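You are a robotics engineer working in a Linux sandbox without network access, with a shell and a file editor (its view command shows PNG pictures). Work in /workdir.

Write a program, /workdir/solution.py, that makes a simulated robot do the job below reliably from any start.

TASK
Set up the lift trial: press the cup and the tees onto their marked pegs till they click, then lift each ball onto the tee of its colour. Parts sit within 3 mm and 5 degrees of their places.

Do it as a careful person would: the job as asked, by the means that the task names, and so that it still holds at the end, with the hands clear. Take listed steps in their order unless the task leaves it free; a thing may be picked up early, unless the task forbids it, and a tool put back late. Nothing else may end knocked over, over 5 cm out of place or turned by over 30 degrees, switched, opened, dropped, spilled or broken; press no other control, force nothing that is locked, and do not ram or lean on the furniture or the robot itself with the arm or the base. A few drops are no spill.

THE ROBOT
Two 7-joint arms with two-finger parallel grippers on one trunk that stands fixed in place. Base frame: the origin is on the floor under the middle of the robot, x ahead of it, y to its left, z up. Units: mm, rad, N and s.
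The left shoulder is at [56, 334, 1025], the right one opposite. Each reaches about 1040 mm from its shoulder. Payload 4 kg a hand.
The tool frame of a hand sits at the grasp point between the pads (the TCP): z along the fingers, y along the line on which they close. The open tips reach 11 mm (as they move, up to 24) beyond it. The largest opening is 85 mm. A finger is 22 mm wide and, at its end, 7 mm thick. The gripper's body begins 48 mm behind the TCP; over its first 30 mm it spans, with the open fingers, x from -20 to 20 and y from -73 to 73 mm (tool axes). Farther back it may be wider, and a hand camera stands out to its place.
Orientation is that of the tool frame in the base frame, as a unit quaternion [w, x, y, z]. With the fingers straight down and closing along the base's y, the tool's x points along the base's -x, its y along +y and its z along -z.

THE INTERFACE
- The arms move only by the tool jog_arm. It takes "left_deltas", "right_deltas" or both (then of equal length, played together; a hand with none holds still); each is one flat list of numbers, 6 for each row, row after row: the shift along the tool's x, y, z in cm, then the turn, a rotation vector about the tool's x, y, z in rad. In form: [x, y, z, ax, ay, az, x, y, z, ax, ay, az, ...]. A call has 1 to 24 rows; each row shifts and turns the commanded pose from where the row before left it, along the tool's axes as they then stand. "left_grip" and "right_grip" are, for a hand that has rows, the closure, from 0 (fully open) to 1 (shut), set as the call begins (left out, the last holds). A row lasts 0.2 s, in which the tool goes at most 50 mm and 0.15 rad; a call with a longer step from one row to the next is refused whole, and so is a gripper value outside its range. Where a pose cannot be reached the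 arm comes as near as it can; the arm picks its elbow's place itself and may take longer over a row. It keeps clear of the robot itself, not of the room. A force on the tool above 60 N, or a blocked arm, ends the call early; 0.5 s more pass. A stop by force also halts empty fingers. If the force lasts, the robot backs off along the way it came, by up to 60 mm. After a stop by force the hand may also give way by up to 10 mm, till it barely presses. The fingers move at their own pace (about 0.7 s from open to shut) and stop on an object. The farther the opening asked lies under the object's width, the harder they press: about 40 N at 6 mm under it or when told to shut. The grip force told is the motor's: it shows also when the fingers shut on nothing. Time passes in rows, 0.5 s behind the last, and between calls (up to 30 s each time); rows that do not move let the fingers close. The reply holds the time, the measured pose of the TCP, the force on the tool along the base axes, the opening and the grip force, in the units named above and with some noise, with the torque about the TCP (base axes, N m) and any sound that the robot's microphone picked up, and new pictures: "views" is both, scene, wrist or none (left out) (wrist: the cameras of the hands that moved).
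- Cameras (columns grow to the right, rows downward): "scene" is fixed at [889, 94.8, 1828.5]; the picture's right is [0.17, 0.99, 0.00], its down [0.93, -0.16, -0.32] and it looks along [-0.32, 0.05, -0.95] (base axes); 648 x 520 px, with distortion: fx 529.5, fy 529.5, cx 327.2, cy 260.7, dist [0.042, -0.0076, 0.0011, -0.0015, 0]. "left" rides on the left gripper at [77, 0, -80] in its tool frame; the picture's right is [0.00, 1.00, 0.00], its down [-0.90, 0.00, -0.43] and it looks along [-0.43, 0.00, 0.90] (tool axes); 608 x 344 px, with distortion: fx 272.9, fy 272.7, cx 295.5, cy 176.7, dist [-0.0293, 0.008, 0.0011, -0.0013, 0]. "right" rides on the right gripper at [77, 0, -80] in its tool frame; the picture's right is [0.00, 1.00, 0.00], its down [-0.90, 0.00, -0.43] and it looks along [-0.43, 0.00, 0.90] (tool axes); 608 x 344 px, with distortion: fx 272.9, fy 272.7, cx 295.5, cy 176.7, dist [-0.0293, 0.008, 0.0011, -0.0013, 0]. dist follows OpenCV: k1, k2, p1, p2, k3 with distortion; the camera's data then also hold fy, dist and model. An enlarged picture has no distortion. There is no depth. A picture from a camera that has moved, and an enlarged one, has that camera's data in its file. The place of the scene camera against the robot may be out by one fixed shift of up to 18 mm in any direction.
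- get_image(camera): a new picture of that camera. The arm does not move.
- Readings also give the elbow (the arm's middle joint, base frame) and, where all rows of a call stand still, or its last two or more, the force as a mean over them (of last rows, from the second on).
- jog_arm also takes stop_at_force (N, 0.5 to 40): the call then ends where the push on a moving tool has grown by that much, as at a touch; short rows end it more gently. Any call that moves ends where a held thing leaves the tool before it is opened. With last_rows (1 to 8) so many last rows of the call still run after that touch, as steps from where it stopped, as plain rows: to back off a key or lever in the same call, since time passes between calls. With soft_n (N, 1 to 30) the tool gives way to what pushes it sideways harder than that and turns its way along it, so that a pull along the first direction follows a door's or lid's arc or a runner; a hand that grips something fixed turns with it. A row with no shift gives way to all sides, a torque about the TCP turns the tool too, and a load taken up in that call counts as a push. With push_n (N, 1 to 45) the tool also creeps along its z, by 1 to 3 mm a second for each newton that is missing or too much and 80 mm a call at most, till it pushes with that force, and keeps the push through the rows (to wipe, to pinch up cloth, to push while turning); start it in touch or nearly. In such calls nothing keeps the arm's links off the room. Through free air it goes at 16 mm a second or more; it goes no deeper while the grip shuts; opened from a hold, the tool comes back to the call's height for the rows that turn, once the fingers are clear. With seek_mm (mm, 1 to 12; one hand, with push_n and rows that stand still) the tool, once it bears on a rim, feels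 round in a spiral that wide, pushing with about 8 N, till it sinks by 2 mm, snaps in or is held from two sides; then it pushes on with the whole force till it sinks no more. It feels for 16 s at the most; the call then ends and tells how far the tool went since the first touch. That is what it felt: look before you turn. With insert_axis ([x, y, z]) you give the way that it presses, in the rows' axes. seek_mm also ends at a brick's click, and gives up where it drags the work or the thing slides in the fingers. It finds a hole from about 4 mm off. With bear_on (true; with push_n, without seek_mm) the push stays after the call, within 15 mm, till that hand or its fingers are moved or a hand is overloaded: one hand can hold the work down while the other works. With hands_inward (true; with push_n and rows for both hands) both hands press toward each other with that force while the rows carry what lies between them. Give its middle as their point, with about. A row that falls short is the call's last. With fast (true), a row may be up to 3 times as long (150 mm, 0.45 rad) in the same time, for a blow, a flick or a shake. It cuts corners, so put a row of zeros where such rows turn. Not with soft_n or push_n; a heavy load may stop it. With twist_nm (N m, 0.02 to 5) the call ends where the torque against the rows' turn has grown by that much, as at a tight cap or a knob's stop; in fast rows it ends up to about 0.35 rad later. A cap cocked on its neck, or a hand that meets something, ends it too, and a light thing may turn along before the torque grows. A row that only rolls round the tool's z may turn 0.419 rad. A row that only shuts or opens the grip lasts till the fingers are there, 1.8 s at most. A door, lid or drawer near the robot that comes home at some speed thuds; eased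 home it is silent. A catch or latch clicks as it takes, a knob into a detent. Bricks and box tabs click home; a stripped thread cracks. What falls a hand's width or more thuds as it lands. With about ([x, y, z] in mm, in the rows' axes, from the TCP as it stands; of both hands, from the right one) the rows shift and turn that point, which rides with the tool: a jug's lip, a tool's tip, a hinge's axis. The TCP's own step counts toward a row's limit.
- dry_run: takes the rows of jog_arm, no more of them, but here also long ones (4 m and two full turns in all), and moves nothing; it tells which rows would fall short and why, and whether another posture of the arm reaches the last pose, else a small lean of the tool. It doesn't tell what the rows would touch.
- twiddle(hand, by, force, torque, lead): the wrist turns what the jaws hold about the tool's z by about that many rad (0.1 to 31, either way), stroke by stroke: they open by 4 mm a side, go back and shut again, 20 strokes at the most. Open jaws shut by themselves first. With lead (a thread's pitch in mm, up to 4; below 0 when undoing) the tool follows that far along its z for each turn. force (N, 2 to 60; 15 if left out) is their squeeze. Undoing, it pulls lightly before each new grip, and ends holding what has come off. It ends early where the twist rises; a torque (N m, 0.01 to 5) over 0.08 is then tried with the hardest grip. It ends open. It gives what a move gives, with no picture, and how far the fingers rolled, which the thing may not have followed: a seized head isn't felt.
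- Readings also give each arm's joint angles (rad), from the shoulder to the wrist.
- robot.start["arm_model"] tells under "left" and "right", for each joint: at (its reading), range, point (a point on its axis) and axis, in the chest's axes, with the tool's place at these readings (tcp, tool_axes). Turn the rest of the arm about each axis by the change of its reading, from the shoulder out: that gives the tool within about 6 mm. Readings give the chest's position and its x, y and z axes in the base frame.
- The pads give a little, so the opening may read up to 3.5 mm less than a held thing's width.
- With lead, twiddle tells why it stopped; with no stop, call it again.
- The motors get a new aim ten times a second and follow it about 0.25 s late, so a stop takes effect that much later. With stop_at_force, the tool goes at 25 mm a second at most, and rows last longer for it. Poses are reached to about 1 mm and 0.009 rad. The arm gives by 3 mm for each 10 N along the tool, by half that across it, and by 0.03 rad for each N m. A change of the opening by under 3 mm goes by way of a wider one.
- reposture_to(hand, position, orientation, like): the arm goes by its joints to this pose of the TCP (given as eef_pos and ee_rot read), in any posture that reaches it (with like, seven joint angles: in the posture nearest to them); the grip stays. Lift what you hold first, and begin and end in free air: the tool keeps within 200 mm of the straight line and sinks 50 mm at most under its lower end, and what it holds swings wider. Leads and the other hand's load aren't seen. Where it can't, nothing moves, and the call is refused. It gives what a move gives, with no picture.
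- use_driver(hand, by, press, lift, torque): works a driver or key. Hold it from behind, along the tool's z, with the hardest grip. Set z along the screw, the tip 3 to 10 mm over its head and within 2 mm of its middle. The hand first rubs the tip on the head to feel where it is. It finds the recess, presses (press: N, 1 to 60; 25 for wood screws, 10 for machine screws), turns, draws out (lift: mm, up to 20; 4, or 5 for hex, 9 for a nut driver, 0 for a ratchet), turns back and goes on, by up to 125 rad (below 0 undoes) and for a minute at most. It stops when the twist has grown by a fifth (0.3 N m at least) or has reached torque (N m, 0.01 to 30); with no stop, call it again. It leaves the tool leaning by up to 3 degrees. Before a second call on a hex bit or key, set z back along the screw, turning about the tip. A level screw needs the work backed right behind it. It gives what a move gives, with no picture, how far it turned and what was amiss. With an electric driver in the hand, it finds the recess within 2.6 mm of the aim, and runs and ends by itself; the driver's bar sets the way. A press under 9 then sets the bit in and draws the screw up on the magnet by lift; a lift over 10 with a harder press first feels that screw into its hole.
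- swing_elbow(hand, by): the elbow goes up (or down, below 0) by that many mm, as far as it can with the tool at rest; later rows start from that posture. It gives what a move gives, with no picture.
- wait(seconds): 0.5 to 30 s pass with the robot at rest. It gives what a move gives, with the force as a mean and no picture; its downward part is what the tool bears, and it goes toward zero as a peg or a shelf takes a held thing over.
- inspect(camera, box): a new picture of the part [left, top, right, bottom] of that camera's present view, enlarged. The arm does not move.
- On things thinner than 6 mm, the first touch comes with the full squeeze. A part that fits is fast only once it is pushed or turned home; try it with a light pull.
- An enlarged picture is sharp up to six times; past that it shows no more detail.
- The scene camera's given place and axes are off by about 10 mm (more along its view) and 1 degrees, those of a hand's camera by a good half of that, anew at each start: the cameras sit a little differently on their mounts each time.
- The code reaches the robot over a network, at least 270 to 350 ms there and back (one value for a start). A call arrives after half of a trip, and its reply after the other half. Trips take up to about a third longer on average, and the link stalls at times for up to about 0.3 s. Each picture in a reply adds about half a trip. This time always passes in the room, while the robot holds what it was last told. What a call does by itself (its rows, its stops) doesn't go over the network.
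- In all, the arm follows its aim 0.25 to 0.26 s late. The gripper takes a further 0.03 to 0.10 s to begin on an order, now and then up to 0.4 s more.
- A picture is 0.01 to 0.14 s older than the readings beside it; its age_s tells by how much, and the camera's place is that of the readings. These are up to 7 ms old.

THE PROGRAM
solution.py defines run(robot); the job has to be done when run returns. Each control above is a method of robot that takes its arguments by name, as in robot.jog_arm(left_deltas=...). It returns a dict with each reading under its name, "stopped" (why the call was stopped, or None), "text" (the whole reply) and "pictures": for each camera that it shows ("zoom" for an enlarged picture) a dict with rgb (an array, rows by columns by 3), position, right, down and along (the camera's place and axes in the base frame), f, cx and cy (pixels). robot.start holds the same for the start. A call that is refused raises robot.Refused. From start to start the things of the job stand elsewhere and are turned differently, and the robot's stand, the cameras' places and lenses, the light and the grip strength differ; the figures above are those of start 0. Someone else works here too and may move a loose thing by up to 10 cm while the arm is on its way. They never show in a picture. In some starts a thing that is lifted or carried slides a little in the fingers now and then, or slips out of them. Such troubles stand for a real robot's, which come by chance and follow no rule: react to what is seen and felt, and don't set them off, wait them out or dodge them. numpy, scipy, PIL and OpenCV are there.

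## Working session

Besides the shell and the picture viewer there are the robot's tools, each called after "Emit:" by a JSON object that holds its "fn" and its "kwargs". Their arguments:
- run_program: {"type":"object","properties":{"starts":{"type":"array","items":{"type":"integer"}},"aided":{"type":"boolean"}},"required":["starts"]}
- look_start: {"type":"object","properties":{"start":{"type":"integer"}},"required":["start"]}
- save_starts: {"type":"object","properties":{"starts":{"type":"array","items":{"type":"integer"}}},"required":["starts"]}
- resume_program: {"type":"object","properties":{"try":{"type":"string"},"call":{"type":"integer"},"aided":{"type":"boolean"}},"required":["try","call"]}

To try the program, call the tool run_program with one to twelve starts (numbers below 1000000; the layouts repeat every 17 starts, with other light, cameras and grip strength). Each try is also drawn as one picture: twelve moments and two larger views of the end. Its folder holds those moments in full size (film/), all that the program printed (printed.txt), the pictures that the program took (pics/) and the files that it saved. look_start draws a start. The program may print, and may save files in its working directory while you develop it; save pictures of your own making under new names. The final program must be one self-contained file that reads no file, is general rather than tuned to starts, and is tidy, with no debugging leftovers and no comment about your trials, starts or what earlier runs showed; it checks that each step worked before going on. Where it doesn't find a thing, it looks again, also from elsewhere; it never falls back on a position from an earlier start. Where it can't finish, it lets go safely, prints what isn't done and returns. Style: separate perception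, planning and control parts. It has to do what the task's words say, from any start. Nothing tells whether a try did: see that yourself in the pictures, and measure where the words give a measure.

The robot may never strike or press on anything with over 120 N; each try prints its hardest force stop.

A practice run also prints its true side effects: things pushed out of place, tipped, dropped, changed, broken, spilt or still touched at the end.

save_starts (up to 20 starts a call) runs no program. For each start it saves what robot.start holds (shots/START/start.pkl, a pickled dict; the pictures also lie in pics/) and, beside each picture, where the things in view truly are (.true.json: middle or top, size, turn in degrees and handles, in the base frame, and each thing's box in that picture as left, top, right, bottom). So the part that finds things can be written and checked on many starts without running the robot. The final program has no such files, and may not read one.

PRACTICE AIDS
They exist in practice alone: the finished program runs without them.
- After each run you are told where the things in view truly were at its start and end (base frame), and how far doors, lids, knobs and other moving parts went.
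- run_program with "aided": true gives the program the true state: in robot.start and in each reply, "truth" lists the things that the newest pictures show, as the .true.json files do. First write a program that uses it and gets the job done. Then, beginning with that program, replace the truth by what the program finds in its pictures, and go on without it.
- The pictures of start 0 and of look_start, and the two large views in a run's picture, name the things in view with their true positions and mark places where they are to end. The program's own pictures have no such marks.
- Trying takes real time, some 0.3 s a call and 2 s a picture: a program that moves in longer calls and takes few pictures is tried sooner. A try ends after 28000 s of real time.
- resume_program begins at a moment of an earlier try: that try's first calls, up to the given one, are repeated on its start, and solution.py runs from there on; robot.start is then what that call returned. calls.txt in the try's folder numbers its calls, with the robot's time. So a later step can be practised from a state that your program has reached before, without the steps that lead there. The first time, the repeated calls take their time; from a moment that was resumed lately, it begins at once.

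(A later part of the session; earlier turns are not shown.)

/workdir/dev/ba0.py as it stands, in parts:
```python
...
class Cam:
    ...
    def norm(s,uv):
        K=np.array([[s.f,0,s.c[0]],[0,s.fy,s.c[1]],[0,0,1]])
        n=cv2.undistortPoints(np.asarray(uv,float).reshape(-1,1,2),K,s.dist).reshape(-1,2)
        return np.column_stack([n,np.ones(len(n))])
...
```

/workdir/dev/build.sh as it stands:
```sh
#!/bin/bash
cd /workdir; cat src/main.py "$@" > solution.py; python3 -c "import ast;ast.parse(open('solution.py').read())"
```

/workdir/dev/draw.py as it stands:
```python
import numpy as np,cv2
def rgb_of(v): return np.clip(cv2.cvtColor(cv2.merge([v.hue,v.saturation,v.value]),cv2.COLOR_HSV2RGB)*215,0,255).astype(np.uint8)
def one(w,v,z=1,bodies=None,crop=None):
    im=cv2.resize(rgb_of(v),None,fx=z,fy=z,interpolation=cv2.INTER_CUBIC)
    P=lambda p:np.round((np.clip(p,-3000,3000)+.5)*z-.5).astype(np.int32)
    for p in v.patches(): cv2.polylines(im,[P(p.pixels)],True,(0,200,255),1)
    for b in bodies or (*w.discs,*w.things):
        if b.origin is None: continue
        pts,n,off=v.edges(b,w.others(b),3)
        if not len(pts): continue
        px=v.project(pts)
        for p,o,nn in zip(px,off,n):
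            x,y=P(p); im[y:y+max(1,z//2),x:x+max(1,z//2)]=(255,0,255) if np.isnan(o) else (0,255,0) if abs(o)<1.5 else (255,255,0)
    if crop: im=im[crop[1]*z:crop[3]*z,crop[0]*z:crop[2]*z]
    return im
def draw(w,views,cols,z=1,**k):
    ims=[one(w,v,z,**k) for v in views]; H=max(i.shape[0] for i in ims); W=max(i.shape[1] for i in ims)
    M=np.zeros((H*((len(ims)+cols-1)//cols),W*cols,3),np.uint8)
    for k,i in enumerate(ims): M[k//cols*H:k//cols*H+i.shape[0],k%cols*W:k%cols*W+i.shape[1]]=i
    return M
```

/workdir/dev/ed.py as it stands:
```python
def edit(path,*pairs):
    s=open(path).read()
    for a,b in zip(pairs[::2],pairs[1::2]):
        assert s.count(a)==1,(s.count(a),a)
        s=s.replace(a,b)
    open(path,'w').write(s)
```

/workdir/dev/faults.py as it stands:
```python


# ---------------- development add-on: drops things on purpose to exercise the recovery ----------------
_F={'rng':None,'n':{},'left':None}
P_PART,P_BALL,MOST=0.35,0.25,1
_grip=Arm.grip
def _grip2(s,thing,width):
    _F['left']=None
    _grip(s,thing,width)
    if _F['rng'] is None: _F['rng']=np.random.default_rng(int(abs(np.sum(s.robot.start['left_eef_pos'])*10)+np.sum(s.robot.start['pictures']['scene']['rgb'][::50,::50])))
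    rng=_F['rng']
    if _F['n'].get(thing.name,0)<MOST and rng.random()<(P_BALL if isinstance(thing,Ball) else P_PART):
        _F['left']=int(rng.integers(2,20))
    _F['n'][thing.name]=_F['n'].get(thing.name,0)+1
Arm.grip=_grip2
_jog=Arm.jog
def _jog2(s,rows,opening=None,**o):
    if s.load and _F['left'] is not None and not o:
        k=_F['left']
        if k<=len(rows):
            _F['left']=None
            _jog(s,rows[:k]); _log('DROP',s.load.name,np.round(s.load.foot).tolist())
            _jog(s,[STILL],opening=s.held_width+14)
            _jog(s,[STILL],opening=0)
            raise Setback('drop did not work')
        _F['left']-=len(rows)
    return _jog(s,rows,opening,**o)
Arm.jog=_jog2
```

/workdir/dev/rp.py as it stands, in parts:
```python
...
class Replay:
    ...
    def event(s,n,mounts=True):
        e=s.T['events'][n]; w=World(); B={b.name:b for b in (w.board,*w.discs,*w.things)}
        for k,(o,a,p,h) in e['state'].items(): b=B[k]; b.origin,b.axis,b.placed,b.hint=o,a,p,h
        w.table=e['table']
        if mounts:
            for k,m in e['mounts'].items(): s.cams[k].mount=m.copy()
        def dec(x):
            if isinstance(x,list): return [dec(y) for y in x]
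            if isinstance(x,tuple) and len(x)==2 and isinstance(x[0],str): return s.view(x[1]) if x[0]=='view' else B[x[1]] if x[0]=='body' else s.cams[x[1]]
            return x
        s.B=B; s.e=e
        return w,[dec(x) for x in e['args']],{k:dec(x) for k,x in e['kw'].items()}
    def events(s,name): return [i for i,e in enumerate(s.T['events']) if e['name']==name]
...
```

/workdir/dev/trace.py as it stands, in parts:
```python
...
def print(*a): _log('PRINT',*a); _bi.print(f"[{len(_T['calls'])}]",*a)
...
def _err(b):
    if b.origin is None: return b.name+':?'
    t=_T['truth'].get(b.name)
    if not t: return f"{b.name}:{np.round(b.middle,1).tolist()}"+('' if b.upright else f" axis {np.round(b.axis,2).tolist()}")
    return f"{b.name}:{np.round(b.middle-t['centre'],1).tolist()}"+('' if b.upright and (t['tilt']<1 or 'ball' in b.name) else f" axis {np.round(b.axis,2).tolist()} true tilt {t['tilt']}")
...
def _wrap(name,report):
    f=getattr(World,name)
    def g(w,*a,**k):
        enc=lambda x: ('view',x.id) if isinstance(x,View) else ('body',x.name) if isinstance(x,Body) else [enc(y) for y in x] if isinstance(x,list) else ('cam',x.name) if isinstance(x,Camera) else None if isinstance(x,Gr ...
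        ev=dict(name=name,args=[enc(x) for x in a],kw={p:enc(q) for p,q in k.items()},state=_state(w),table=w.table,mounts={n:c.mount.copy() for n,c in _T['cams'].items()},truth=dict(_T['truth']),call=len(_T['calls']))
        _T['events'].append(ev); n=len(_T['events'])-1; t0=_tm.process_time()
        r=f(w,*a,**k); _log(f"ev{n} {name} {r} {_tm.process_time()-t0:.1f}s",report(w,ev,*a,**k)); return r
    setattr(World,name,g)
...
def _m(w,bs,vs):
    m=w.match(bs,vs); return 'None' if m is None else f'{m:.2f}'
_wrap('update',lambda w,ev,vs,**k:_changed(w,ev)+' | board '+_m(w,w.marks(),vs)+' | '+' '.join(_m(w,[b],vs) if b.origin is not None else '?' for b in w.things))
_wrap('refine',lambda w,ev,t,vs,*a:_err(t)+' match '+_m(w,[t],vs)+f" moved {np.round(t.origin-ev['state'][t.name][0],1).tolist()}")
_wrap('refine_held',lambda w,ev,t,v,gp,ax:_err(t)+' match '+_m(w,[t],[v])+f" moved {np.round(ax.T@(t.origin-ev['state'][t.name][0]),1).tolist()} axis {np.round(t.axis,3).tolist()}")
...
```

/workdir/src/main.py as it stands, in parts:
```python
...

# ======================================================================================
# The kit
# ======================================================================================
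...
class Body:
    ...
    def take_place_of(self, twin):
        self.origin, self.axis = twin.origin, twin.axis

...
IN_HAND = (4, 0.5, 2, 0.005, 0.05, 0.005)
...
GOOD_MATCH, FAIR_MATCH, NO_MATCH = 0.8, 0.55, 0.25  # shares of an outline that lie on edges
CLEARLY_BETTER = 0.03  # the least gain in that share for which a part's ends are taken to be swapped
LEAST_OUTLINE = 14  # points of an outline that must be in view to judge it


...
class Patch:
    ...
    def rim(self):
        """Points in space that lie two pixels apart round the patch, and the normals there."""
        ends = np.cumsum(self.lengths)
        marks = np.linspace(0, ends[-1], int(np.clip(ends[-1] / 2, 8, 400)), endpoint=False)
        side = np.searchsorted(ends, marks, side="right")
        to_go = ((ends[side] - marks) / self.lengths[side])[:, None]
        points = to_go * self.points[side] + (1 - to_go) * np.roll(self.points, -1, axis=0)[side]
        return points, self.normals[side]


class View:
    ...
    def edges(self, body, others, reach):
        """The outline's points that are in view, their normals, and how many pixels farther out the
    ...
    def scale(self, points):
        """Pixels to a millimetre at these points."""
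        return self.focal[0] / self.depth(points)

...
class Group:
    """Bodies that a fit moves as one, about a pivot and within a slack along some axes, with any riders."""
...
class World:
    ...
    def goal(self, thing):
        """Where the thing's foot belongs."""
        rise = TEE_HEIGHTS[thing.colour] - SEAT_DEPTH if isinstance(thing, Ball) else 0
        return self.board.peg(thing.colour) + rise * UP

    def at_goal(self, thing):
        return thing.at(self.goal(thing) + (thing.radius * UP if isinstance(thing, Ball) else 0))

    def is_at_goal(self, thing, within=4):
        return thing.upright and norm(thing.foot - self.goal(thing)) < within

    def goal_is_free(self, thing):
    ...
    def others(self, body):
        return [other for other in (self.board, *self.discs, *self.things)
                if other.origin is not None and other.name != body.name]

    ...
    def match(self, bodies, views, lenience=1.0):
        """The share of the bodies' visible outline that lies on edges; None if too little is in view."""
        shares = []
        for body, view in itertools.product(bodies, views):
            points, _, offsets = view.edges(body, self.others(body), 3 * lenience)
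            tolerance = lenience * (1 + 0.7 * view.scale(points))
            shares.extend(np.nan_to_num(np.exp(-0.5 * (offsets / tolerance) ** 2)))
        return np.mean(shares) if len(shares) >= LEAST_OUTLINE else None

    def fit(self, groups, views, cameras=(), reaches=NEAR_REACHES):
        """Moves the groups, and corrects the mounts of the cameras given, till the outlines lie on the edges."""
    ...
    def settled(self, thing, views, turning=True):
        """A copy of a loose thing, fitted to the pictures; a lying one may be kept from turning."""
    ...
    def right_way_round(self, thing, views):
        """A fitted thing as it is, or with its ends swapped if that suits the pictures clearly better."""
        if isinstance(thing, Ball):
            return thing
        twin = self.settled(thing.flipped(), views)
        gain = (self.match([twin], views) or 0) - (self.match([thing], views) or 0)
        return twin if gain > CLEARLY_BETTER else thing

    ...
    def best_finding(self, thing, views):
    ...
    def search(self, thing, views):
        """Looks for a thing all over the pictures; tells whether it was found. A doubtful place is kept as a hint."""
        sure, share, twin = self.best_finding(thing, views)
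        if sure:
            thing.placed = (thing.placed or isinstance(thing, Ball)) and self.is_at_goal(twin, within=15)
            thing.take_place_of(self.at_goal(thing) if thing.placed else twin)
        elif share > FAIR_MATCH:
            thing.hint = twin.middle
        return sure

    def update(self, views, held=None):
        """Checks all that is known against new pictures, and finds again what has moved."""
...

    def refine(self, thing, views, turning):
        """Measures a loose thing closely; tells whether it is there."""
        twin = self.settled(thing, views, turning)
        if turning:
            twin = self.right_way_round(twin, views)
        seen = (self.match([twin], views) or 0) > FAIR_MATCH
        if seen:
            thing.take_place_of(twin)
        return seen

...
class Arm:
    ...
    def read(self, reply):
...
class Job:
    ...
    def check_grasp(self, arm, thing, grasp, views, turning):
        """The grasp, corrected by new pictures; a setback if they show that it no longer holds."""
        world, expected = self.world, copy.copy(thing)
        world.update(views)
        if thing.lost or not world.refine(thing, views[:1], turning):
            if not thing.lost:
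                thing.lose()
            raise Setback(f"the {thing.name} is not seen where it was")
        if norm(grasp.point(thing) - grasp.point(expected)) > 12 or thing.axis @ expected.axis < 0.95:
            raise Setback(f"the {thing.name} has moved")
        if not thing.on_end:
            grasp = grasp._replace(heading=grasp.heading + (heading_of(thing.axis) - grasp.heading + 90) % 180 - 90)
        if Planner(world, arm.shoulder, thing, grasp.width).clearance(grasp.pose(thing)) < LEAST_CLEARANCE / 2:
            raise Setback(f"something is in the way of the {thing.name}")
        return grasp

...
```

```bash
cd /workdir && cat > dev/regress.py <<'EOF'
"""Replays the perception events of saved runs; reports crashes and things that end far from the truth."""
from rp import *
import traceback
runs=sorted(d for p in sys.argv[2:] for d in glob.glob('/workdir/runs/'+p))[int(sys.argv[1])::2]
for d in runs:
    R=Replay(d); t0=time.process_time(); notes=[]
    first=R.events('update')[0]
    for n,e in enumerate(R.T['events']):
        if e['name'] not in ('update','refine','refine_held') or n==first: continue
        w,a,k=R.event(n); before={b.name:(b.lost,b.placed) for b in w.things}; old={b.name:b.origin for b in w.things}
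        try: r=getattr(w,e['name'])(*a,**k)
        except Exception: notes.append((n,traceback.format_exc()[-300:])); continue
        if r is False: notes.append((n,e['name'],'False'))
        if w.board.lost: notes.append((n,'board lost'))
        for b in w.things:
            t=R.e['truth'].get(b.name)
            if b.lost and not before[b.name][0]: notes.append((n,b.name,'lost'))
            elif not b.lost and b.origin is not old[b.name] and t and not b.placed and norm(b.middle-t['centre'])>5: notes.append((n,b.name,'off',np.round(b.middle-t['centre']).tolist()))
            elif before[b.name][1] and not b.placed: notes.append((n,b.name,'unplaced'))
    print(d.split('/')[-1],round(time.process_time()-t0),notes,flush=True)
EOF
(dev/py dev/regress.py 0 '019_*' '016_*' > /tmp/o0 2>&1 & dev/py dev/regress.py 1 '019_*' '016_*' > /tmp/o1 2>&1; wait; sort /tmp/o0 /tmp/o1 | cut -c1-400)
```

```text
016_start124 13 [(11, 'Traceback (most recent call last):\n  File "/workdir/dev/regress.py", line 11, in <module>\n    try: r=getattr(w,e[\'name\'])(*a,**k)\n           ~~~~~~~~~~~~~~~~~~~~^^^^^^^^\nTypeError: World.refine_held() missing 1 required positional argument: \'tool_axes\'\n'), (18, 'Traceback (most recent call last):\n  File "/workdir/dev/regress.py", line 11, in <module>\n    try: r=ge
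016_start125 15 [(11, 'Traceback (most recent call last):\n  File "/workdir/dev/regress.py", line 11, in <module>\n    try: r=getattr(w,e[\'name\'])(*a,**k)\n           ~~~~~~~~~~~~~~~~~~~~^^^^^^^^\nTypeError: World.refine_held() missing 1 required positional argument: \'tool_axes\'\n'), (18, 'Traceback (most recent call last):\n  File "/workdir/dev/regress.py", line 11, in <module>\n    try: r=ge
016_start126 14 [(11, 'Traceback (most recent call last):\n  File "/workdir/dev/regress.py", line 11, in <module>\n    try: r=getattr(w,e[\'name\'])(*a,**k)\n           ~~~~~~~~~~~~~~~~~~~~^^^^^^^^\nTypeError: World.refine_held() missing 1 required positional argument: \'tool_axes\'\n'), (18, 'Traceback (most recent call last):\n  File "/workdir/dev/regress.py", line 11, in <module>\n    try: r=ge
016_start127 16 [(11, 'Traceback (most recent call last):\n  File "/workdir/dev/regress.py", line 11, in <module>\n    try: r=getattr(w,e[\'name\'])(*a,**k)\n           ~~~~~~~~~~~~~~~~~~~~^^^^^^^^\nTypeError: World.refine_held() missing 1 required positional argument: \'tool_axes\'\n'), (18, 'Traceback (most recent call last):\n  File "/workdir/dev/regress.py", line 11, in <module>\n    try: r=ge
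016_start128 25 [(13, 'Traceback (most recent call last):\n  File "/workdir/dev/regress.py", line 11, in <module>\n    try: r=getattr(w,e[\'name\'])(*a,**k)\n           ~~~~~~~~~~~~~~~~~~~~^^^^^^^^\nTypeError: World.refine_held() missing 1 required positional argument: \'tool_axes\'\n'), (20, 'Traceback (most recent call last):\n  File "/workdir/dev/regress.py", line 11, in <module>\n    try: r=ge
016_start129 15 [(11, 'Traceback (most recent call last):\n  File "/workdir/dev/regress.py", line 11, in <module>\n    try: r=getattr(w,e[\'name\'])(*a,**k)\n           ~~~~~~~~~~~~~~~~~~~~^^^^^^^^\nTypeError: World.refine_held() missing 1 required positional argument: \'tool_axes\'\n'), (14, 'red tee', 'off', [-10.0, 38.0, -0.0]), (15, 'red tee', 'off', [-10.0, 38.0, -0.0]), (22, 'Traceback (most
016_start130 19 [(11, 'Traceback (most recent call last):\n  File "/workdir/dev/regress.py", line 11, in <module>\n    try: r=getattr(w,e[\'name\'])(*a,**k)\n           ~~~~~~~~~~~~~~~~~~~~^^^^^^^^\nTypeError: World.refine_held() missing 1 required positional argument: \'tool_axes\'\n'), (18, 'Traceback (most recent call last):\n  File "/workdir/dev/regress.py", line 11, in <module>\n    try: r=ge
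016_start131 31 [(11, 'Traceback (most recent call last):\n  File "/workdir/dev/regress.py", line 11, in <module>\n    try: r=getattr(w,e[\'name\'])(*a,**k)\n           ~~~~~~~~~~~~~~~~~~~~^^^^^^^^\nTypeError: World.refine_held() missing 1 required positional argument: \'tool_axes\'\n'), (25, 'Traceback (most recent call last):\n  File "/workdir/dev/regress.py", line 11, in <module>\n    try: r=ge
016_start132 14 [(11, 'Traceback (most recent call last):\n  File "/workdir/dev/regress.py", line 11, in <module>\n    try: r=getattr(w,e[\'name\'])(*a,**k)\n           ~~~~~~~~~~~~~~~~~~~~^^^^^^^^\nTypeError: World.refine_held() missing 1 required positional argument: \'tool_axes\'\n'), (18, 'Traceback (most recent call last):\n  File "/workdir/dev/regress.py", line 11, in <module>\n    try: r=ge
016_start133 19 [(11, 'Traceback (most recent call last):\n  File "/workdir/dev/regress.py", line 11, in <module>\n    try: r=getattr(w,e[\'name\'])(*a,**k)\n           ~~~~~~~~~~~~~~~~~~~~^^^^^^^^\nTypeError: World.refine_held() missing 1 required positional argument: \'tool_axes\'\n'), (20, 'Traceback (most recent call last):\n  File "/workdir/dev/regress.py", line 11, in <module>\n    try: r=ge
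016_start134 15 [(11, 'Traceback (most recent call last):\n  File "/workdir/dev/regress.py", line 11, in <module>\n    try: r=getattr(w,e[\'name\'])(*a,**k)\n           ~~~~~~~~~~~~~~~~~~~~^^^^^^^^\nTypeError: World.refine_held() missing 1 required positional argument: \'tool_axes\'\n'), (18, 'Traceback (most recent call last):\n  File "/workdir/dev/regress.py", line 11, in <module>\n    try: r=ge
016_start135 19 [(11, 'Traceback (most recent call last):\n  File "/workdir/dev/regress.py", line 11, in <module>\n    try: r=getattr(w,e[\'name\'])(*a,**k)\n           ~~~~~~~~~~~~~~~~~~~~^^^^^^^^\nTypeError: World.refine_held() missing 1 required positional argument: \'tool_axes\'\n'), (14, 'red tee', 'lost'), (21, 'Traceback (most recent call last):\n  File "/workdir/dev/regress.py", line 11, i
019_start144 9 [(59, 'purple ball', 'lost')]
019_start145 14 []
019_start146 3 [(7, 'cup', 'lost')]
019_start147 8 [(51, 'purple ball', 'off', [3.0, -6.0, -0.0])]
019_start148 7 []
019_start149 9 []
019_start150 4 []
019_start151 7 []
019_start152 5 [(37, 'cup', 'off', [1.0, 7.0, 0.0])]
019_start153 7 []
019_start154 8 []
019_start155 32 []
```

```bash
cd /workdir && sed -i "s/ or n==first: continue/ or n==first or (e['name']=='refine_held' and len(e['args'])!=4): continue/" dev/regress.py && cat > /tmp/t13.py <<'EOF'
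from rp import *
ims=[]
for run,n,name in [('019_start144',59,'purple ball'),('019_start147',51,'purple ball'),('019_start152',37,'cup'),('019_start146',7,'cup')]:
    R=Replay(run); w,a,k=R.event(n); b=R.B[name]; vs=a[0]
    print(run,name,b.placed,b.middle,R.e['truth'].get(name,{}).get('centre'),[(v.camera.name,len(v.edges(b,w.others(b),6)[0]),w.match([b],[v],2)) for v in vs])
    ims.append(one(w,vs[0])[:344,:608])
    f=w.best_finding(b,vs); print('   ',f.sure,f.share,f.twin and (f.twin.middle,f.twin.axis))
Image.fromarray(np.vstack([np.hstack(ims[:2]),np.hstack(ims[2:])])).save('/workdir/v/a.png')
EOF
dev/py /tmp/t13.py
```

```text
019_start144 purple ball False [650.16 253.96 763.64] [651.0, 254.0, 764.0] [('left', 20, np.float64(0.0))]
    False 0 None
019_start147 purple ball False [663.58 277.6  763.14] [663.0, 276.0, 764.0] [('left', 25, np.float64(0.2633467458763141))]
    True 0.7784018966626013 (array([665.59, 270.48, 763.61]), array([0., 0., 1.]))
019_start152 cup True [ 749.26 -151.91  774.12] [749.0, -150.0, 774.0] [('right', 40, np.float64(0.4968428593385319))]
    True 0.9240592838080622 (array([ 750.35, -142.93,  774.12]), array([ 0.,  0., -1.]))
019_start146 cup False [ 632.2  -253.32  763.06] [601.0, -324.0, 763.0] [('right', 148, np.float64(0.05429761565966944)), ('scene', 26, np.float64(0.0))]
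    False 0.5187701805714948 (array([ 822.91, -257.62,  769.83]), array([-0.3 , -0.84,  0.46]))
```

View /workdir/v/a.png

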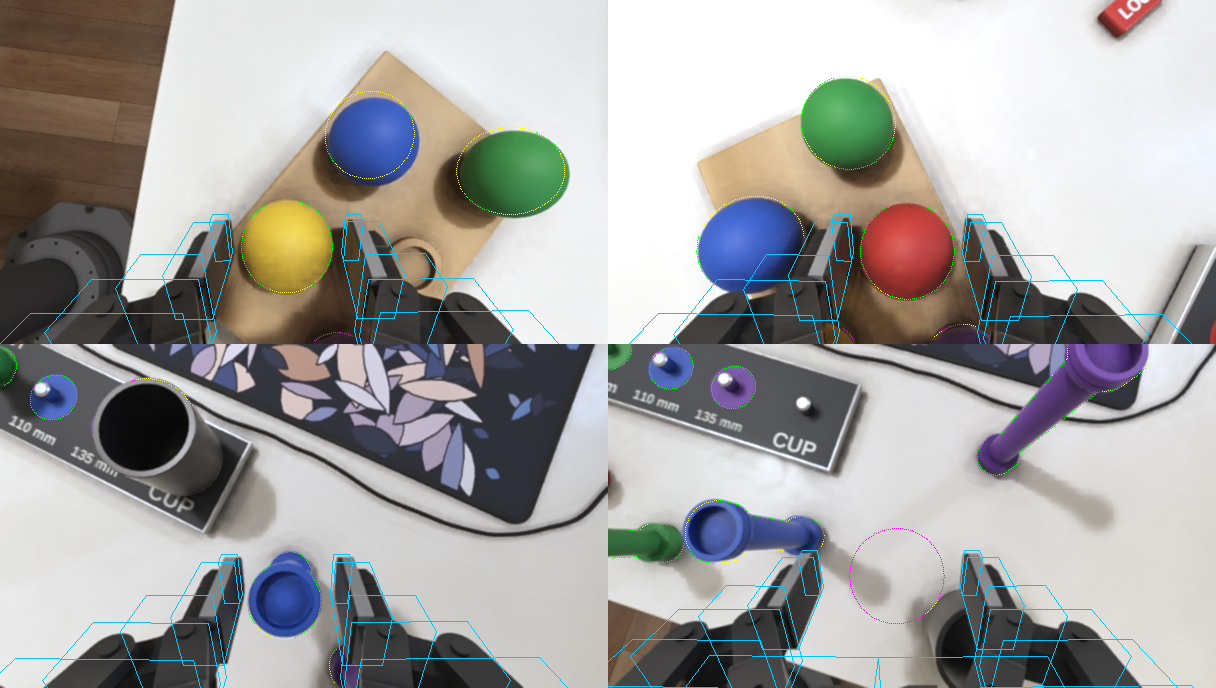

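```bash
cd /workdir && cat > /tmp/e.py <<'EOF'
from ed import edit
edit('/workdir/src/main.py',
'''LEAST_OUTLINE = 14  # points of an outline that must be in view to judge it
''','''LEAST_POINTS, LEAST_OUTLINE = 14, 45  # how many points and how much length of an outline it takes to judge it
POINT_SPACING = 2  # pixels between the points of an outline
''',
'''        """Points in space that lie two pixels apart round the patch, and the normals there."""
''','''        """Points in space that lie evenly round the patch, and the normals there."""
''',
'''int(np.clip(ends[-1] / 2, 8, 400))''','''int(np.clip(ends[-1] / POINT_SPACING, 8, 400))''',
'''        shares = []
        for body, view in itertools.product(bodies, views):
''','''        shares, length = [], 0
        for body, view in itertools.product(bodies, views):
''',
'''        return np.mean(shares) if len(shares) >= LEAST_OUTLINE else None
''','''            length += (POINT_SPACING / view.scale(points)).sum()
        return np.mean(shares) if len(shares) >= LEAST_POINTS and length >= LEAST_OUTLINE else None
''',
'''            thing.placed = (thing.placed or isinstance(thing, Ball)) and self.is_at_goal(twin, within=15)
''','''            thing.placed = (thing.placed or isinstance(thing, Ball)) and norm(twin.middle - home.middle) < 15
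''',
'''            thing.take_place_of(self.at_goal(thing) if thing.placed else twin)
''','''            thing.take_place_of(home if thing.placed else twin)
''',
'''        if sure:
''','''        if sure:
            home = self.at_goal(thing)
''',
'''    def is_at_goal(self, thing, within=4):
        return thing.upright and norm(thing.foot - self.goal(thing)) < within
''','''    def is_at_goal(self, thing):
        return thing.upright and norm(thing.foot - self.goal(thing)) < 4
''')
EOF
dev/py /tmp/e.py; (dev/py dev/regress.py 0 '019_*' '016_*' '018_*' > /tmp/o0 2>&1 & dev/py dev/regress.py 1 '019_*' '016_*' '018_*' > /tmp/o1 2>&1; wait; sort /tmp/o0 /tmp/o1 | cut -c1-300)
```

```text
016_start124 15 []
016_start125 14 []
016_start126 14 []
016_start127 11 []
016_start128 26 []
016_start129 13 [(14, 'red tee', 'off', [-10.0, 38.0, -0.0]), (15, 'red tee', 'off', [-10.0, 38.0, -0.0])]
016_start130 19 []
016_start131 32 [(51, 'cup', 'off', [-9.0, -19.0, 10.0])]
016_start132 15 [(22, 'refine', 'False')]
016_start133 20 []
016_start134 14 []
016_start135 16 [(14, 'red tee', 'lost')]
018_start138 15 [(10, 'refine', 'False')]
019_start144 9 []
019_start145 15 []
019_start146 3 [(7, 'cup', 'lost')]
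019_start147 8 []
019_start148 9 []
019_start149 7 []
019_start150 4 []
019_start151 5 []
019_start152 5 []
019_start153 11 []
019_start154 8 []
019_start155 30 []
```

```bash
cd /workdir && cat > /tmp/e.py <<'EOF'
from ed import edit
s=open('/workdir/src/main.py').read()
a=s.index('    def refine(self, thing, views, turning):'); b=s.index('# ======================================================================================\n# Planning')
new='''    def adopt(self, thing, twin, view):
        """Moves a thing to a fitted place that the picture bears out; False if the picture speaks against it."""
        share = self.match([twin], [view])
        if (share or 0) > FAIR_MATCH:
            thing.take_place_of(twin)
        return share is None or share > FAIR_MATCH

    def refine(self, thing, view, turning):
        """Measures a loose thing closely; False if it is not there."""
        twin = self.settled(thing, [view], turning)
        return self.adopt(thing, self.right_way_round(twin, [view]) if turning else twin, view)

    def refine_held(self, thing, view, grasp_point, tool_axes):
        """Measures how a thing sits in the fingers; False if it is not near where it should be."""
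        twin = copy.copy(thing)
        slack = IN_HAND[:3] + (0, 0, 0) if isinstance(thing, Ball) else IN_HAND
        self.fit([Group([twin], slack, grasp_point, tool_axes)], [view])
        return self.adopt(thing, twin, view)


'''
open('/workdir/src/main.py','w').write(s[:a]+new+s[b:])
edit('/workdir/src/main.py','world.refine(thing, views[:1], turning)','world.refine(thing, views[0], turning)')
edit('/workdir/dev/trace.py',"_wrap('refine',lambda w,ev,t,vs,*a:_err(t)+' match '+_m(w,[t],vs)","_wrap('refine',lambda w,ev,t,v,*a:_err(t)+' match '+_m(w,[t],[v])")
edit('/workdir/dev/rp.py',"        return w,[dec(x) for x in e['args']]","        if e['name']=='refine' and isinstance(e['args'][1],list): e['args'][1]=e['args'][1][0]\n        return w,[dec(x) for x in e['args']]")
EOF
dev/py /tmp/e.py; grep -h "ev22 \|ev21 \|ev23 " runs/016_start132/trace.txt | cut -c1-220; grep -h "ev4[89] \|ev5[0-4] " runs/016_start131/trace.txt | cut -c1-220
cat > /tmp/t14.py <<'EOF'
from rp import *
R=Replay('016_start131'); w,a,k=R.event(51); vs=a[0]; b=R.B['cup']
print(b.lost or (b.middle,b.axis),R.e['truth']['cup'],[v.camera.name for v in vs],w.match([b],vs,2) if not b.lost else None)
w.update(*a,**k); print(b.middle,b.axis,[w.match([b],[v]) for v in vs])
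Image.fromarray(draw(w,vs,2,1)).save('/workdir/v/a.png')
EOF
dev/py /tmp/t14.py
```

```text
[ 76 t=166.2] ev21 update None 0.6s yellow tee:[-0.9, 1.5, 0.2] | board 0.97 | 0.92 0.97 0.91 0.92 0.92 None None 0.99 0.94 0.95 0.95
[ 76 t=166.2] ev22 refine True 0.1s yellow tee:[-0.8, 1.6, 0.2] match 0.99 moved [0.1, 0.1, 0.0]
[ 83 t=177.3] ev23 update None 0.2s  | board 0.98 | 0.92 0.96 0.91 0.94 0.92 0.66 None 0.98 0.93 0.95 0.96
[184 t=344.7] ev48 fit_board None 0.2s moved [0.1, -0.1, 0.0]
[196 t=363.3] ev49 update None 0.2s  | board 0.95 | 0.90 0.93 0.94 0.88 0.90 0.53 None None None 0.90 0.96
[196 t=363.3] ev50 refine True 0.0s purple tee:[0.3, -0.8, -0.5] match 0.99 moved [0.3, -0.5, 0.4]
[199 t=368.8] ev51 update None 0.9s  | board None | None None None None None 0.24 None None None None 0.98
[199 t=368.8] ev52 refine True 0.1s purple tee:[0.1, -0.7, -0.4] match 0.99 moved [-0.1, 0.1, 0.1]
[204 t=377.2] ev53 refine_held True 0.1s purple tee:[-0.1, -0.9, -1.0] axis [-0.0, -0.01, 1.0] true tilt 1 match 0.95 moved [-0.4, -0.3, 0.9] axis [-0.003, -0.011, 1.0]
[204 t=377.2] ev54 update None 0.2s  | board 0.93 | 0.90 0.91 0.94 0.87 0.92 0.16 0.95 0.96 0.87 0.88 0.94
(array([ 670.34, -142.  ,  760.09]), array([-0.99,  0.05,  0.11])) {'name': 'catch cup', 'centre': [675.0, -142.0, 759.0], 'size': [56.0, 56.0, 66.0], 'yaw': -95.0, 'tilt': 92, 'foot_top_z': [724.0, 795.0]} ['right'] 0.42696126796266376
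[ 666.25 -160.56  769.17] [ 0.13 -0.6   0.79] [np.float64(0.5783152691776654)]
```

```bash
cd /workdir && (dev/py dev/regress.py 0 '019_start14*' '016_start132' '018_*' > /tmp/o0 2>&1 & dev/py dev/regress.py 1 '019_start14*' '016_start132' '018_*' > /tmp/o1 2>&1; wait; sort /tmp/o0 /tmp/o1 | cut -c1-300); dev/build.sh dev/trace.py
```

```text
016_start132 14 []
018_start138 14 []
019_start144 9 []
019_start145 14 []
019_start146 3 [(7, 'cup', 'lost')]
019_start147 7 []
019_start148 8 []
019_start149 8 []
```

Emit:
{"fn": "run_program", "kwargs": {"starts": [146,150,156], "aided": true}}

```text
start 146: the program ran to its end; ended at 512 s after 277 calls; force stops 0; side effects: none; picture: runs/020_start146/film.png
truly, at the start (base frame, mm): trial board middle [731.0, 8.0, 741.0], turned -91.0 degrees; practice ball middle [711.0, 321.0, 764.0], turned 149.0 degrees; practice ball middle [646.0, 325.0, 764.0], turned 149.0 degrees; practice ball middle [742.0, 372.0, 764.0], turned 149.0 degrees; practice ball middle [677.0, 377.0, 764.0], turned 149.0 degrees; practice ball middle [679.0, 270.0, 764.0], turned 149.0 degrees; red tee middle [622.0, 23.0, 748.0], turned -94.0 degrees; yellow tee middle [645.0, 87.0, 760.0], turned -68.0 degrees; green tee middle [590.0, -58.0, 773.0], turned -99.0 degrees; blue tee middle [632.0, -170.0, 785.0], turned -111.0 degrees; purple tee middle [745.0, -305.0, 798.0], turned -76.0 degrees; catch cup middle [632.0, -253.0, 763.0], turned -82.0 degrees; ball rest middle [686.0, 336.0, 738.0], turned -121.0 degrees
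truly, at the end (base frame, mm): trial board middle [731.0, 8.0, 741.0], turned -91.0 degrees; practice ball middle [737.0, 158.0, 793.0], turned 74.0 degrees; practice ball middle [736.0, 100.0, 818.0], turned 11.0 degrees; practice ball middle [735.0, 42.0, 843.0], turned 101.0 degrees; practice ball middle [735.0, -16.0, 868.0], turned 96.0 degrees; practice ball middle [734.0, -74.0, 893.0], turned 110.0 degrees; red tee middle [737.0, 158.0, 759.0], turned -20.0 degrees; yellow tee middle [736.0, 100.0, 771.0], turned -64.0 degrees; green tee middle [735.0, 42.0, 784.0], turned -86.0 degrees; blue tee middle [735.0, -16.0, 796.0], turned -101.0 degrees; purple tee middle [734.0, -74.0, 809.0], turned -57.0 degrees; catch cup middle [733.0, -142.0, 774.0], turned -113.0 degrees; ball rest middle [686.0, 335.0, 738.0], turned -122.0 degrees
truly, parts that move: space bar slides from 0 (shut) to 1 (open) mm: -0 at the start, -0 to -0 on the way, -0 at the end
[277] The lift trial is set up.

start 150: the program ran to its end; ended at 504 s after 275 calls; force stops 0; side effects: none; picture: runs/020_start150/film.png
truly, at the start (base frame, mm): trial board middle [741.0, -1.0, 741.0], turned -92.0 degrees; practice ball middle [734.0, 334.0, 764.0], turned -158.0 degrees; practice ball middle [691.0, 285.0, 764.0], turned -158.0 degrees; practice ball middle [712.0, 390.0, 764.0], turned -158.0 degrees; practice ball middle [669.0, 341.0, 764.0], turned -158.0 degrees; practice ball middle [756.0, 279.0, 764.0], turned -158.0 degrees; red tee middle [650.0, 35.0, 748.0], turned -89.0 degrees; yellow tee middle [581.0, 51.0, 760.0], turned -55.0 degrees; green tee middle [614.0, -56.0, 773.0], turned -124.0 degrees; blue tee middle [619.0,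 -143.0, 785.0], turned -78.0 degrees; purple tee middle [608.0, -313.0, 798.0], turned -106.0 degrees; catch cup middle [605.0, -233.0, 763.0], turned -91.0 degrees; ball rest middle [707.0, 324.0, 738.0], turned -68.0 degrees
truly, at the end (base frame, mm): trial board middle [741.0, -1.0, 741.0], turned -92.0 degrees; practice ball middle [749.0, 149.0, 793.0], turned -163.0 degrees; practice ball middle [747.0, 91.0, 818.0], turned -154.0 degrees; practice ball middle [746.0, 33.0, 843.0], turned 132.0 degrees; practice ball middle [744.0, -25.0, 868.0], turned 153.0 degrees; practice ball middle [742.0, -83.0, 893.0], turned 165.0 degrees; red tee middle [749.0, 149.0, 759.0], turned -76.0 degrees; yellow tee middle [747.0, 91.0, 771.0], turned -47.0 degrees; green tee middle [746.0, 33.0, 784.0], turned -104.0 degrees; blue tee middle [744.0, -25.0, 796.0], turned -66.0 degrees; purple tee middle [742.0, -83.0, 809.0], turned -88.0 degrees; catch cup middle [741.0, -151.0, 774.0], turned -26.0 degrees; ball rest middle [707.0, 323.0, 738.0], turned -69.0 degrees
truly, parts that move: space bar slides from 0 (shut) to 1 (open) mm: -0 at the start, -0 to -0 on the way, -0 at the end; laptop power button slides from 0 (shut) to 1 (open) mm: -0 at the start, -0 to -0 on the way, -0 at the end
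[275] The lift trial is set up.

start 156: the program ran to its end; ended at 470 s after 256 calls; force stops 0; side effects: none; picture: runs/020_start156/film.png
truly, at the start (base frame, mm): trial board middle [747.0, 4.0, 741.0], turned -89.0 degrees; practice ball middle [679.0, 347.0, 764.0], turned -156.0 degrees; practice ball middle [638.0, 296.0, 764.0], turned -156.0 degrees; practice ball middle [654.0, 402.0, 764.0], turned -156.0 degrees; practice ball middle [613.0, 351.0, 764.0], turned -156.0 degrees; practice ball middle [703.0, 293.0, 764.0], turned -156.0 degrees; red tee middle [651.0, 23.0, 748.0], turned -70.0 degrees; yellow tee middle [593.0, 58.0, 760.0], turned -109.0 degrees; green tee middle [662.0, -56.0, 773.0], turned -105.0 degrees; blue tee middle [659.0, -142.0, 785.0], turned -84.0 degrees; purple tee middle [703.0, -292.0, 798.0], turned -107.0 degrees; catch cup middle [622.0, -266.0, 763.0], turned -69.0 degrees; ball rest middle [652.0, 335.0, 738.0], turned -66.0 degrees
truly, at the end (base frame, mm): trial board middle [747.0, 4.0, 741.0], turned -89.0 degrees; practice ball middle [748.0, 154.0, 793.0], turned -162.0 degrees; practice ball middle [749.0, 96.0, 818.0], turned -152.0 degrees; practice ball middle [750.0, 38.0, 843.0], turned 134.0 degrees; practice ball middle [751.0, -20.0, 868.0], turned 156.0 degrees; practice ball middle [752.0, -78.0, 893.0], turned 166.0 degrees; red tee middle [748.0, 154.0, 759.0], turned -26.0 degrees; yellow tee middle [749.0, 96.0, 771.0], turned -113.0 degrees; green tee middle [750.0, 38.0, 784.0], turned -132.0 degrees; blue tee middle [751.0, -20.0, 796.0], turned -77.0 degrees; purple tee middle [752.0, -78.0, 809.0], turned -91.0 degrees; catch cup middle [753.0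, -146.0, 774.0], turned -111.0 degrees; ball rest middle [652.0, 334.0, 738.0], turned -66.0 degrees
truly, parts that move: space bar slides from 0 (shut) to 1 (open) mm: -0 at the start, -0 to -0 on the way, -0 at the end; laptop power button slides from 0 (shut) to 1 (open) mm: -0 at the start, -0 to -0 on the way, -0 at the end
[256] The lift trial is set up.
```

```bash
cd /workdir && sed -i 's/^P_PART,P_BALL,MOST=.*/P_PART,P_BALL,MOST=0.45,0.0,1/' dev/faults.py && dev/build.sh dev/trace.py dev/faults.py
```

```text
(no output)
```

Emit:
{"fn": "run_program", "kwargs": {"starts": [157,158,159,160,161,162], "aided": true}}

```text
start 157: the program ran to its end; ended at 472 s after 264 calls; force stops 0; side effects: none; picture: runs/021_start157/film.png
truly, at the start (base frame, mm): trial board middle [728.0, 1.0, 741.0], turned -91.0 degrees; practice ball middle [751.0, 363.0, 764.0], turned -162.0 degrees; practice ball middle [706.0, 316.0, 764.0], turned -162.0 degrees; practice ball middle [733.0, 420.0, 764.0], turned -162.0 degrees; practice ball middle [687.0, 373.0, 764.0], turned -162.0 degrees; practice ball middle [770.0, 306.0, 764.0], turned -162.0 degrees; red tee middle [645.0, -19.0, 748.0], turned -87.0 degrees; yellow tee middle [636.0, 70.0, 760.0], turned -90.0 degrees; green tee middle [581.0, 1.0, 773.0], turned -114.0 degrees; blue tee middle [626.0, -136.0, 785.0], turned -78.0 degrees; purple tee middle [691.0, -309.0, 798.0], turned -78.0 degrees; catch cup middle [601.0, -210.0, 763.0], turned -78.0 degrees; ball rest middle [724.0, 354.0, 738.0], turned -72.0 degrees
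truly, at the end (base frame, mm): trial board middle [728.0, 1.0, 741.0], turned -91.0 degrees; practice ball middle [736.0, 151.0, 793.0], turned -159.0 degrees; practice ball middle [734.0, 93.0, 818.0], turned -158.0 degrees; practice ball middle [733.0, 35.0, 843.0], turned 137.0 degrees; practice ball middle [731.0, -23.0, 868.0], turned 146.0 degrees; practice ball middle [730.0, -81.0, 893.0], turned 158.0 degrees; red tee middle [736.0, 151.0, 759.0], turned -170.0 degrees; yellow tee middle [734.0, 93.0, 771.0], turned -93.0 degrees; green tee middle [733.0, 35.0, 784.0], turned -119.0 degrees; blue tee middle [731.0, -23.0, 796.0], turned -73.0 degrees; purple tee middle [730.0, -81.0, 809.0], turned -59.0 degrees; catch cup middle [728.0, -149.0, 774.0], turned -66.0 degrees; ball rest middle [724.0, 354.0, 738.0], turned -72.0 degrees
truly, parts that move: space bar slides from 0 (shut) to 1 (open) mm: -0 at the start, -0 to -0 on the way, -0 at the end; laptop power button slides from 0 (shut) to 1 (open) mm: -0 at the start, -0 to -0 on the way, -0 at the end
[264] The lift trial is set up.

start 158: the program ran to its end; ended at 652 s after 373 calls; force stops 0; side effects: none; picture: runs/021_start158/film.png
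truly, at the start (base frame, mm): trial board middle [740.0, 15.0, 741.0], turned -91.0 degrees; practice ball middle [754.0, 362.0, 764.0], turned -155.0 degrees; practice ball middle [714.0, 311.0, 764.0], turned -155.0 degrees; practice ball middle [729.0, 417.0, 764.0], turned -155.0 degrees; practice ball middle [689.0, 365.0, 764.0], turned -155.0 degrees; practice ball middle [779.0, 308.0, 764.0], turned -155.0 degrees; red tee middle [616.0, -13.0, 748.0], turned -82.0 degrees; yellow tee middle [660.0, 62.0, 760.0], turned -73.0 degrees; green tee middle [653.0, -145.0, 773.0], turned -115.0 degrees; blue tee middle [713.0, -266.0, 785.0], turned -106.0 degrees; purple tee middle [704.0, -343.0, 798.0], turned -104.0 degrees; catch cup middle [644.0, -245.0, 763.0], turned -104.0 degrees; ball rest middle [728.0, 350.0, 738.0], turned -65.0 degrees; usb stick middle [886.0, 275.0, 734.0], turned -110.0 degrees; table tennis ball middle [885.0, 420.0, 754.0], turned 179.0 degrees; table tennis ball middle [870.0, 485.0, 754.0], turned -15.0 degrees
truly, at the end (base frame, mm): trial board middle [740.0, 15.0, 741.0], turned -91.0 degrees; practice ball middle [748.0, 165.0, 793.0], turned -156.0 degrees; practice ball middle [746.0, 107.0, 818.0], turned -154.0 degrees; practice ball middle [745.0, 49.0, 843.0], turned 134.0 degrees; practice ball middle [744.0, -9.0, 868.0], turned 156.0 degrees; practice ball middle [742.0, -67.0, 893.0], turned 162.0 degrees; red tee middle [748.0, 165.0, 759.0], turned 130.0 degrees; yellow tee middle [746.0, 107.0, 771.0], turned 64.0 degrees; green tee middle [745.0, 49.0, 784.0], turned -109.0 degrees; blue tee middle [744.0, -9.0, 796.0], turned -56.0 degrees; purple tee middle [742.0, -67.0, 809.0], turned -81.0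 degrees; catch cup middle [741.0, -135.0, 774.0], turned -96.0 degrees; ball rest middle [728.0, 349.0, 738.0], turned -66.0 degrees
truly, parts that move: space bar slides from 0 (shut) to 1 (open) mm: -0 at the start, -0 to -0 on the way, -0 at the end; laptop power button slides from 0 (shut) to 1 (open) mm: -0 at the start, -0 to -0 on the way, -0 at the end
[71] Setback: the red tee slipped out of the fingers.
[125] Setback: the yellow tee slipped out of the fingers.
[176] Setback: the green tee slipped out of the fingers.
[373] The lift trial is set up.

start 159: the program ran to its end; ended at 777 s after 433 calls; force stops 0; side effects: none; picture: runs/021_start159/film.png
truly, at the start (base frame, mm): trial board middle [745.0, 0.0, 741.0], turned -90.0 degrees; practice ball middle [743.0, 319.0, 764.0], turned -158.0 degrees; practice ball middle [701.0, 269.0, 764.0], turned -158.0 degrees; practice ball middle [721.0, 374.0, 764.0], turned -158.0 degrees; practice ball middle [678.0, 325.0, 764.0], turned -158.0 degrees; practice ball middle [766.0, 263.0, 764.0], turned -158.0 degrees; red tee middle [624.0, 66.0, 748.0], turned -125.0 degrees; yellow tee middle [661.0, 135.0, 760.0], turned -56.0 degrees; green tee middle [642.0, -129.0, 773.0], turned -86.0 degrees; blue tee middle [732.0, -229.0, 785.0], turned -88.0 degrees; purple tee middle [712.0, -314.0, 798.0], turned -83.0 degrees; catch cup middle [635.0, -217.0, 763.0], turned -95.0 degrees; ball rest middle [716.0, 308.0, 738.0], turned -68.0 degrees
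truly, at the end (base frame, mm): trial board middle [745.0, 0.0, 741.0], turned -90.0 degrees; practice ball middle [749.0, 150.0, 793.0], turned -164.0 degrees; practice ball middle [749.0, 92.0, 818.0], turned -152.0 degrees; practice ball middle [749.0, 34.0, 843.0], turned 133.0 degrees; practice ball middle [749.0, -24.0, 868.0], turned 156.0 degrees; practice ball middle [749.0, -82.0, 893.0], turned 164.0 degrees; red tee middle [749.0, 150.0, 759.0], turned -126.0 degrees; yellow tee middle [749.0, 92.0, 771.0], turned -58.0 degrees; green tee middle [749.0, 34.0, 784.0], turned -64.0 degrees; blue tee middle [749.0, -24.0, 796.0], turned -74.0 degrees; purple tee middle [749.0, -82.0, 809.0], turned -65.0 degrees; catch cup middle [746.0, -150.0, 774.0], turned 27.0 degrees; ball rest middle [717.0, 309.0, 738.0], turned -68.0 degrees
truly, parts that move: space bar slides from 0 (shut) to 1 (open) mm: -0 at the start, -0 to -0 on the way, -0 at the end; laptop power button slides from 0 (shut) to 1 (open) mm: -0 at the start, -0 to -0 on the way, -0 at the end
[47] Setback: the cup slipped out of the fingers.
[68] The cup is left for later: there is no way to take it.
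[92] Setback: the yellow tee has moved.
[101] Setback: the yellow tee has moved.
[118] Setback: the yellow tee slipped out of the fingers.
[160] Setback: the green tee slipped out of the fingers.
[207] Setback: the blue tee slipped out of the fingers.
[272] Setback: the cup has moved.
[284] Setback: the cup has moved.
[293] Setback: the cup has moved.
[433] The lift trial is set up.

start 160: the program ran to its end; ended at 1016 s after 516 calls; force stops 0; side effects: none; picture: runs/021_start160/film.png
truly, at the start (base frame, mm): trial board middle [736.0, -13.0, 741.0], turned -94.0 degrees; practice ball middle [689.0, 308.0, 764.0], turned -176.0 degrees; practice ball middle [634.0, 274.0, 764.0], turned -176.0 degrees; practice ball middle [685.0, 368.0, 764.0], turned -176.0 degrees; practice ball middle [629.0, 334.0, 764.0], turned -176.0 degrees; practice ball middle [694.0, 248.0, 764.0], turned -176.0 degrees; red tee middle [645.0, -46.0, 748.0], turned -89.0 degrees; yellow tee middle [594.0, 25.0, 760.0], turned -96.0 degrees; green tee middle [627.0, -97.0, 773.0], turned -89.0 degrees; blue tee middle [672.0, -235.0, 785.0], turned -82.0 degrees; purple tee middle [659.0, -322.0, 798.0], turned -84.0 degrees; catch cup middle [597.0, -188.0, 763.0], turned -118.0 degrees; ball rest middle [660.0, 306.0, 738.0], turned -86.0 degrees
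truly, at the end (base frame, mm): trial board middle [736.0, -13.0, 741.0], turned -94.0 degrees; practice ball middle [751.0, 137.0, 793.0], turned 70.0 degrees; practice ball middle [747.0, 79.0, 818.0], turned -161.0 degrees; practice ball middle [742.0, 21.0, 843.0], turned 126.0 degrees; practice ball middle [738.0, -37.0, 868.0], turned 135.0 degrees; practice ball middle [734.0, -95.0, 893.0], turned 150.0 degrees; red tee middle [751.0, 137.0, 759.0], turned -7.0 degrees; yellow tee middle [747.0, 79.0, 771.0], turned -98.0 degrees; green tee middle [742.0, 21.0, 784.0], turned -80.0 degrees; blue tee middle [738.0, -37.0, 796.0], turned -24.0 degrees; purple tee middle [734.0, -95.0, 809.0], turned -60.0 degrees; catch cup middle [730.0, -160.0, 774.0], turned -47.0 degrees; ball rest middle [660.0, 307.0, 738.0], turned -86.0 degrees
truly, parts that move: space bar slides from 0 (shut) to 1 (open) mm: -0 at the start, -0 to -0 on the way, -0 at the end; laptop power button slides from 0 (shut) to 1 (open) mm: -0 at the start, -0 to -0 on the way, -0 at the end
[46] Setback: the cup slipped out of the fingers.
[64] Setback: the cup is not seen where it was.
[82] Setback: the cup is not seen where it was.
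[100] Setback: the cup is not seen where it was.
[118] Setback: the cup has moved.
[128] Setback: the cup has moved.
[137] Setback: the cup is not seen where it was.
[163] Setback: the red tee slipped out of the fingers.
[230] Setback: the green tee slipped out of the fingers.
[300] Setback: the purple tee slipped out of the fingers.
[348] Setback: the cup has moved.
[358] Setback: the cup has moved.
[366] Setback: the cup has moved.
[376] Setback: the cup has moved.
[383] Setback: the cup has moved.
[516] The lift trial is set up.

start 161: the program ran to its end; ended at 551 s after 317 calls; force stops 0; side effects: none; picture: runs/021_start161/film.png
truly, at the start (base frame, mm): trial board middle [735.0, 14.0, 741.0], turned -92.0 degrees; practice ball middle [683.0, 305.0, 764.0], turned 148.0 degrees; practice ball middle [618.0, 310.0, 764.0], turned 148.0 degrees; practice ball middle [715.0, 355.0, 764.0], turned 148.0 degrees; practice ball middle [650.0, 361.0, 764.0], turned 148.0 degrees; practice ball middle [651.0, 254.0, 764.0], turned 148.0 degrees; red tee middle [646.0, 35.0, 748.0], turned -77.0 degrees; yellow tee middle [607.0, 96.0, 760.0], turned -115.0 degrees; green tee middle [640.0, -108.0, 773.0], turned -105.0 degrees; blue tee middle [715.0, -224.0, 785.0], turned -76.0 degrees; purple tee middle [741.0, -319.0, 798.0], turned -117.0 degrees; catch cup middle [613.0, -176.0, 763.0], turned -86.0 degrees; ball rest middle [659.0, 320.0, 738.0], turned -122.0 degrees
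truly, at the end (base frame, mm): trial board middle [735.0, 14.0, 741.0], turned -92.0 degrees; practice ball middle [745.0, 164.0, 793.0], turned 76.0 degrees; practice ball middle [743.0, 106.0, 818.0], turned 1.0 degrees; practice ball middle [740.0, 48.0, 843.0], turned 93.0 degrees; practice ball middle [738.0, -10.0, 868.0], turned 98.0 degrees; practice ball middle [735.0, -68.0, 893.0], turned 115.0 degrees; red tee middle [745.0, 164.0, 759.0], turned -92.0 degrees; yellow tee middle [743.0, 106.0, 771.0], turned -120.0 degrees; green tee middle [740.0, 48.0, 784.0], turned -97.0 degrees; blue tee middle [738.0, -10.0, 796.0], turned -58.0 degrees; purple tee middle [735.0, -68.0, 809.0], turned -110.0 degrees; catch cup middle [733.0, -136.0, 774.0], turned -125.0 degrees; ball rest middle [659.0, 321.0, 738.0], turned -122.0 degrees
truly, parts that move: space bar slides from 0 (shut) to 1 (open) mm: -0 at the start, -0 to -0 on the way, -0 at the end
[124] Setback: the blue tee slipped out of the fingers.
[169] Setback: the purple tee slipped out of the fingers.
[317] The lift trial is set up.

start 162: the program ran to its end; ended at 790 s after 403 calls; force stops 0; side effects: none; picture: runs/021_start162/film.png
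truly, at the start (base frame, mm): trial board middle [740.0, -6.0, 741.0], turned -90.0 degrees; practice ball middle [712.0, 298.0, 764.0], turned -165.0 degrees; practice ball middle [664.0, 254.0, 764.0], turned -165.0 degrees; practice ball middle [697.0, 356.0, 764.0], turned -165.0 degrees; practice ball middle [649.0, 312.0, 764.0], turned -165.0 degrees; practice ball middle [728.0, 240.0, 764.0], turned -165.0 degrees; red tee middle [646.0, 8.0, 748.0], turned -84.0 degrees; yellow tee middle [649.0, 87.0, 760.0], turned -111.0 degrees; green tee middle [643.0, -90.0, 773.0], turned -84.0 degrees; blue tee middle [750.0, -255.0, 785.0], turned -100.0 degrees; purple tee middle [629.0, -187.0, 798.0], turned -108.0 degrees; catch cup middle [622.0, -262.0, 763.0], turned -67.0 degrees; ball rest middle [684.0, 290.0, 738.0], turned -75.0 degrees
truly, at the end (base frame, mm): trial board middle [740.0, -6.0, 741.0], turned -90.0 degrees; practice ball middle [743.0, 144.0, 793.0], turned -168.0 degrees; practice ball middle [743.0, 86.0, 818.0], turned -166.0 degrees; practice ball middle [744.0, 28.0, 843.0], turned 128.0 degrees; practice ball middle [744.0, -30.0, 868.0], turned 148.0 degrees; practice ball middle [744.0, -88.0, 893.0], turned 160.0 degrees; red tee middle [743.0, 144.0, 759.0], turned -49.0 degrees; yellow tee middle [743.0, 86.0, 771.0], turned -160.0 degrees; green tee middle [744.0, 28.0, 784.0], turned -47.0 degrees; blue tee middle [744.0, -30.0, 796.0], turned 72.0 degrees; purple tee middle [744.0, -88.0, 809.0], turned -103.0 degrees; catch cup middle [745.0, -156.0, 774.0], turned 82.0 degrees; ball rest middle [684.0, 288.0, 738.0], turned -76.0 degrees
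truly, parts that move: space bar slides from 0 (shut) to 1 (open) mm: -0 at the start, -0 to -0 on the way, -0 at the end; laptop power button slides from 0 (shut) to 1 (open) mm: -0 at the start, -0 to -0 on the way, -0 at the end
[46] Setback: the cup slipped out of the fingers.
[110] Setback: the yellow tee slipped out of the fingers.
[111] Setback: the right hand was stopped: stopped in row 1 (right hand): the held thing left the tool; the commanded pose is now the measured one.
[127] Setback: the yellow tee has moved.
[185] Setback: the green tee slipped out of the fingers.
[232] Setback: the blue tee slipped out of the fingers.
[403] The lift trial is set up.
```

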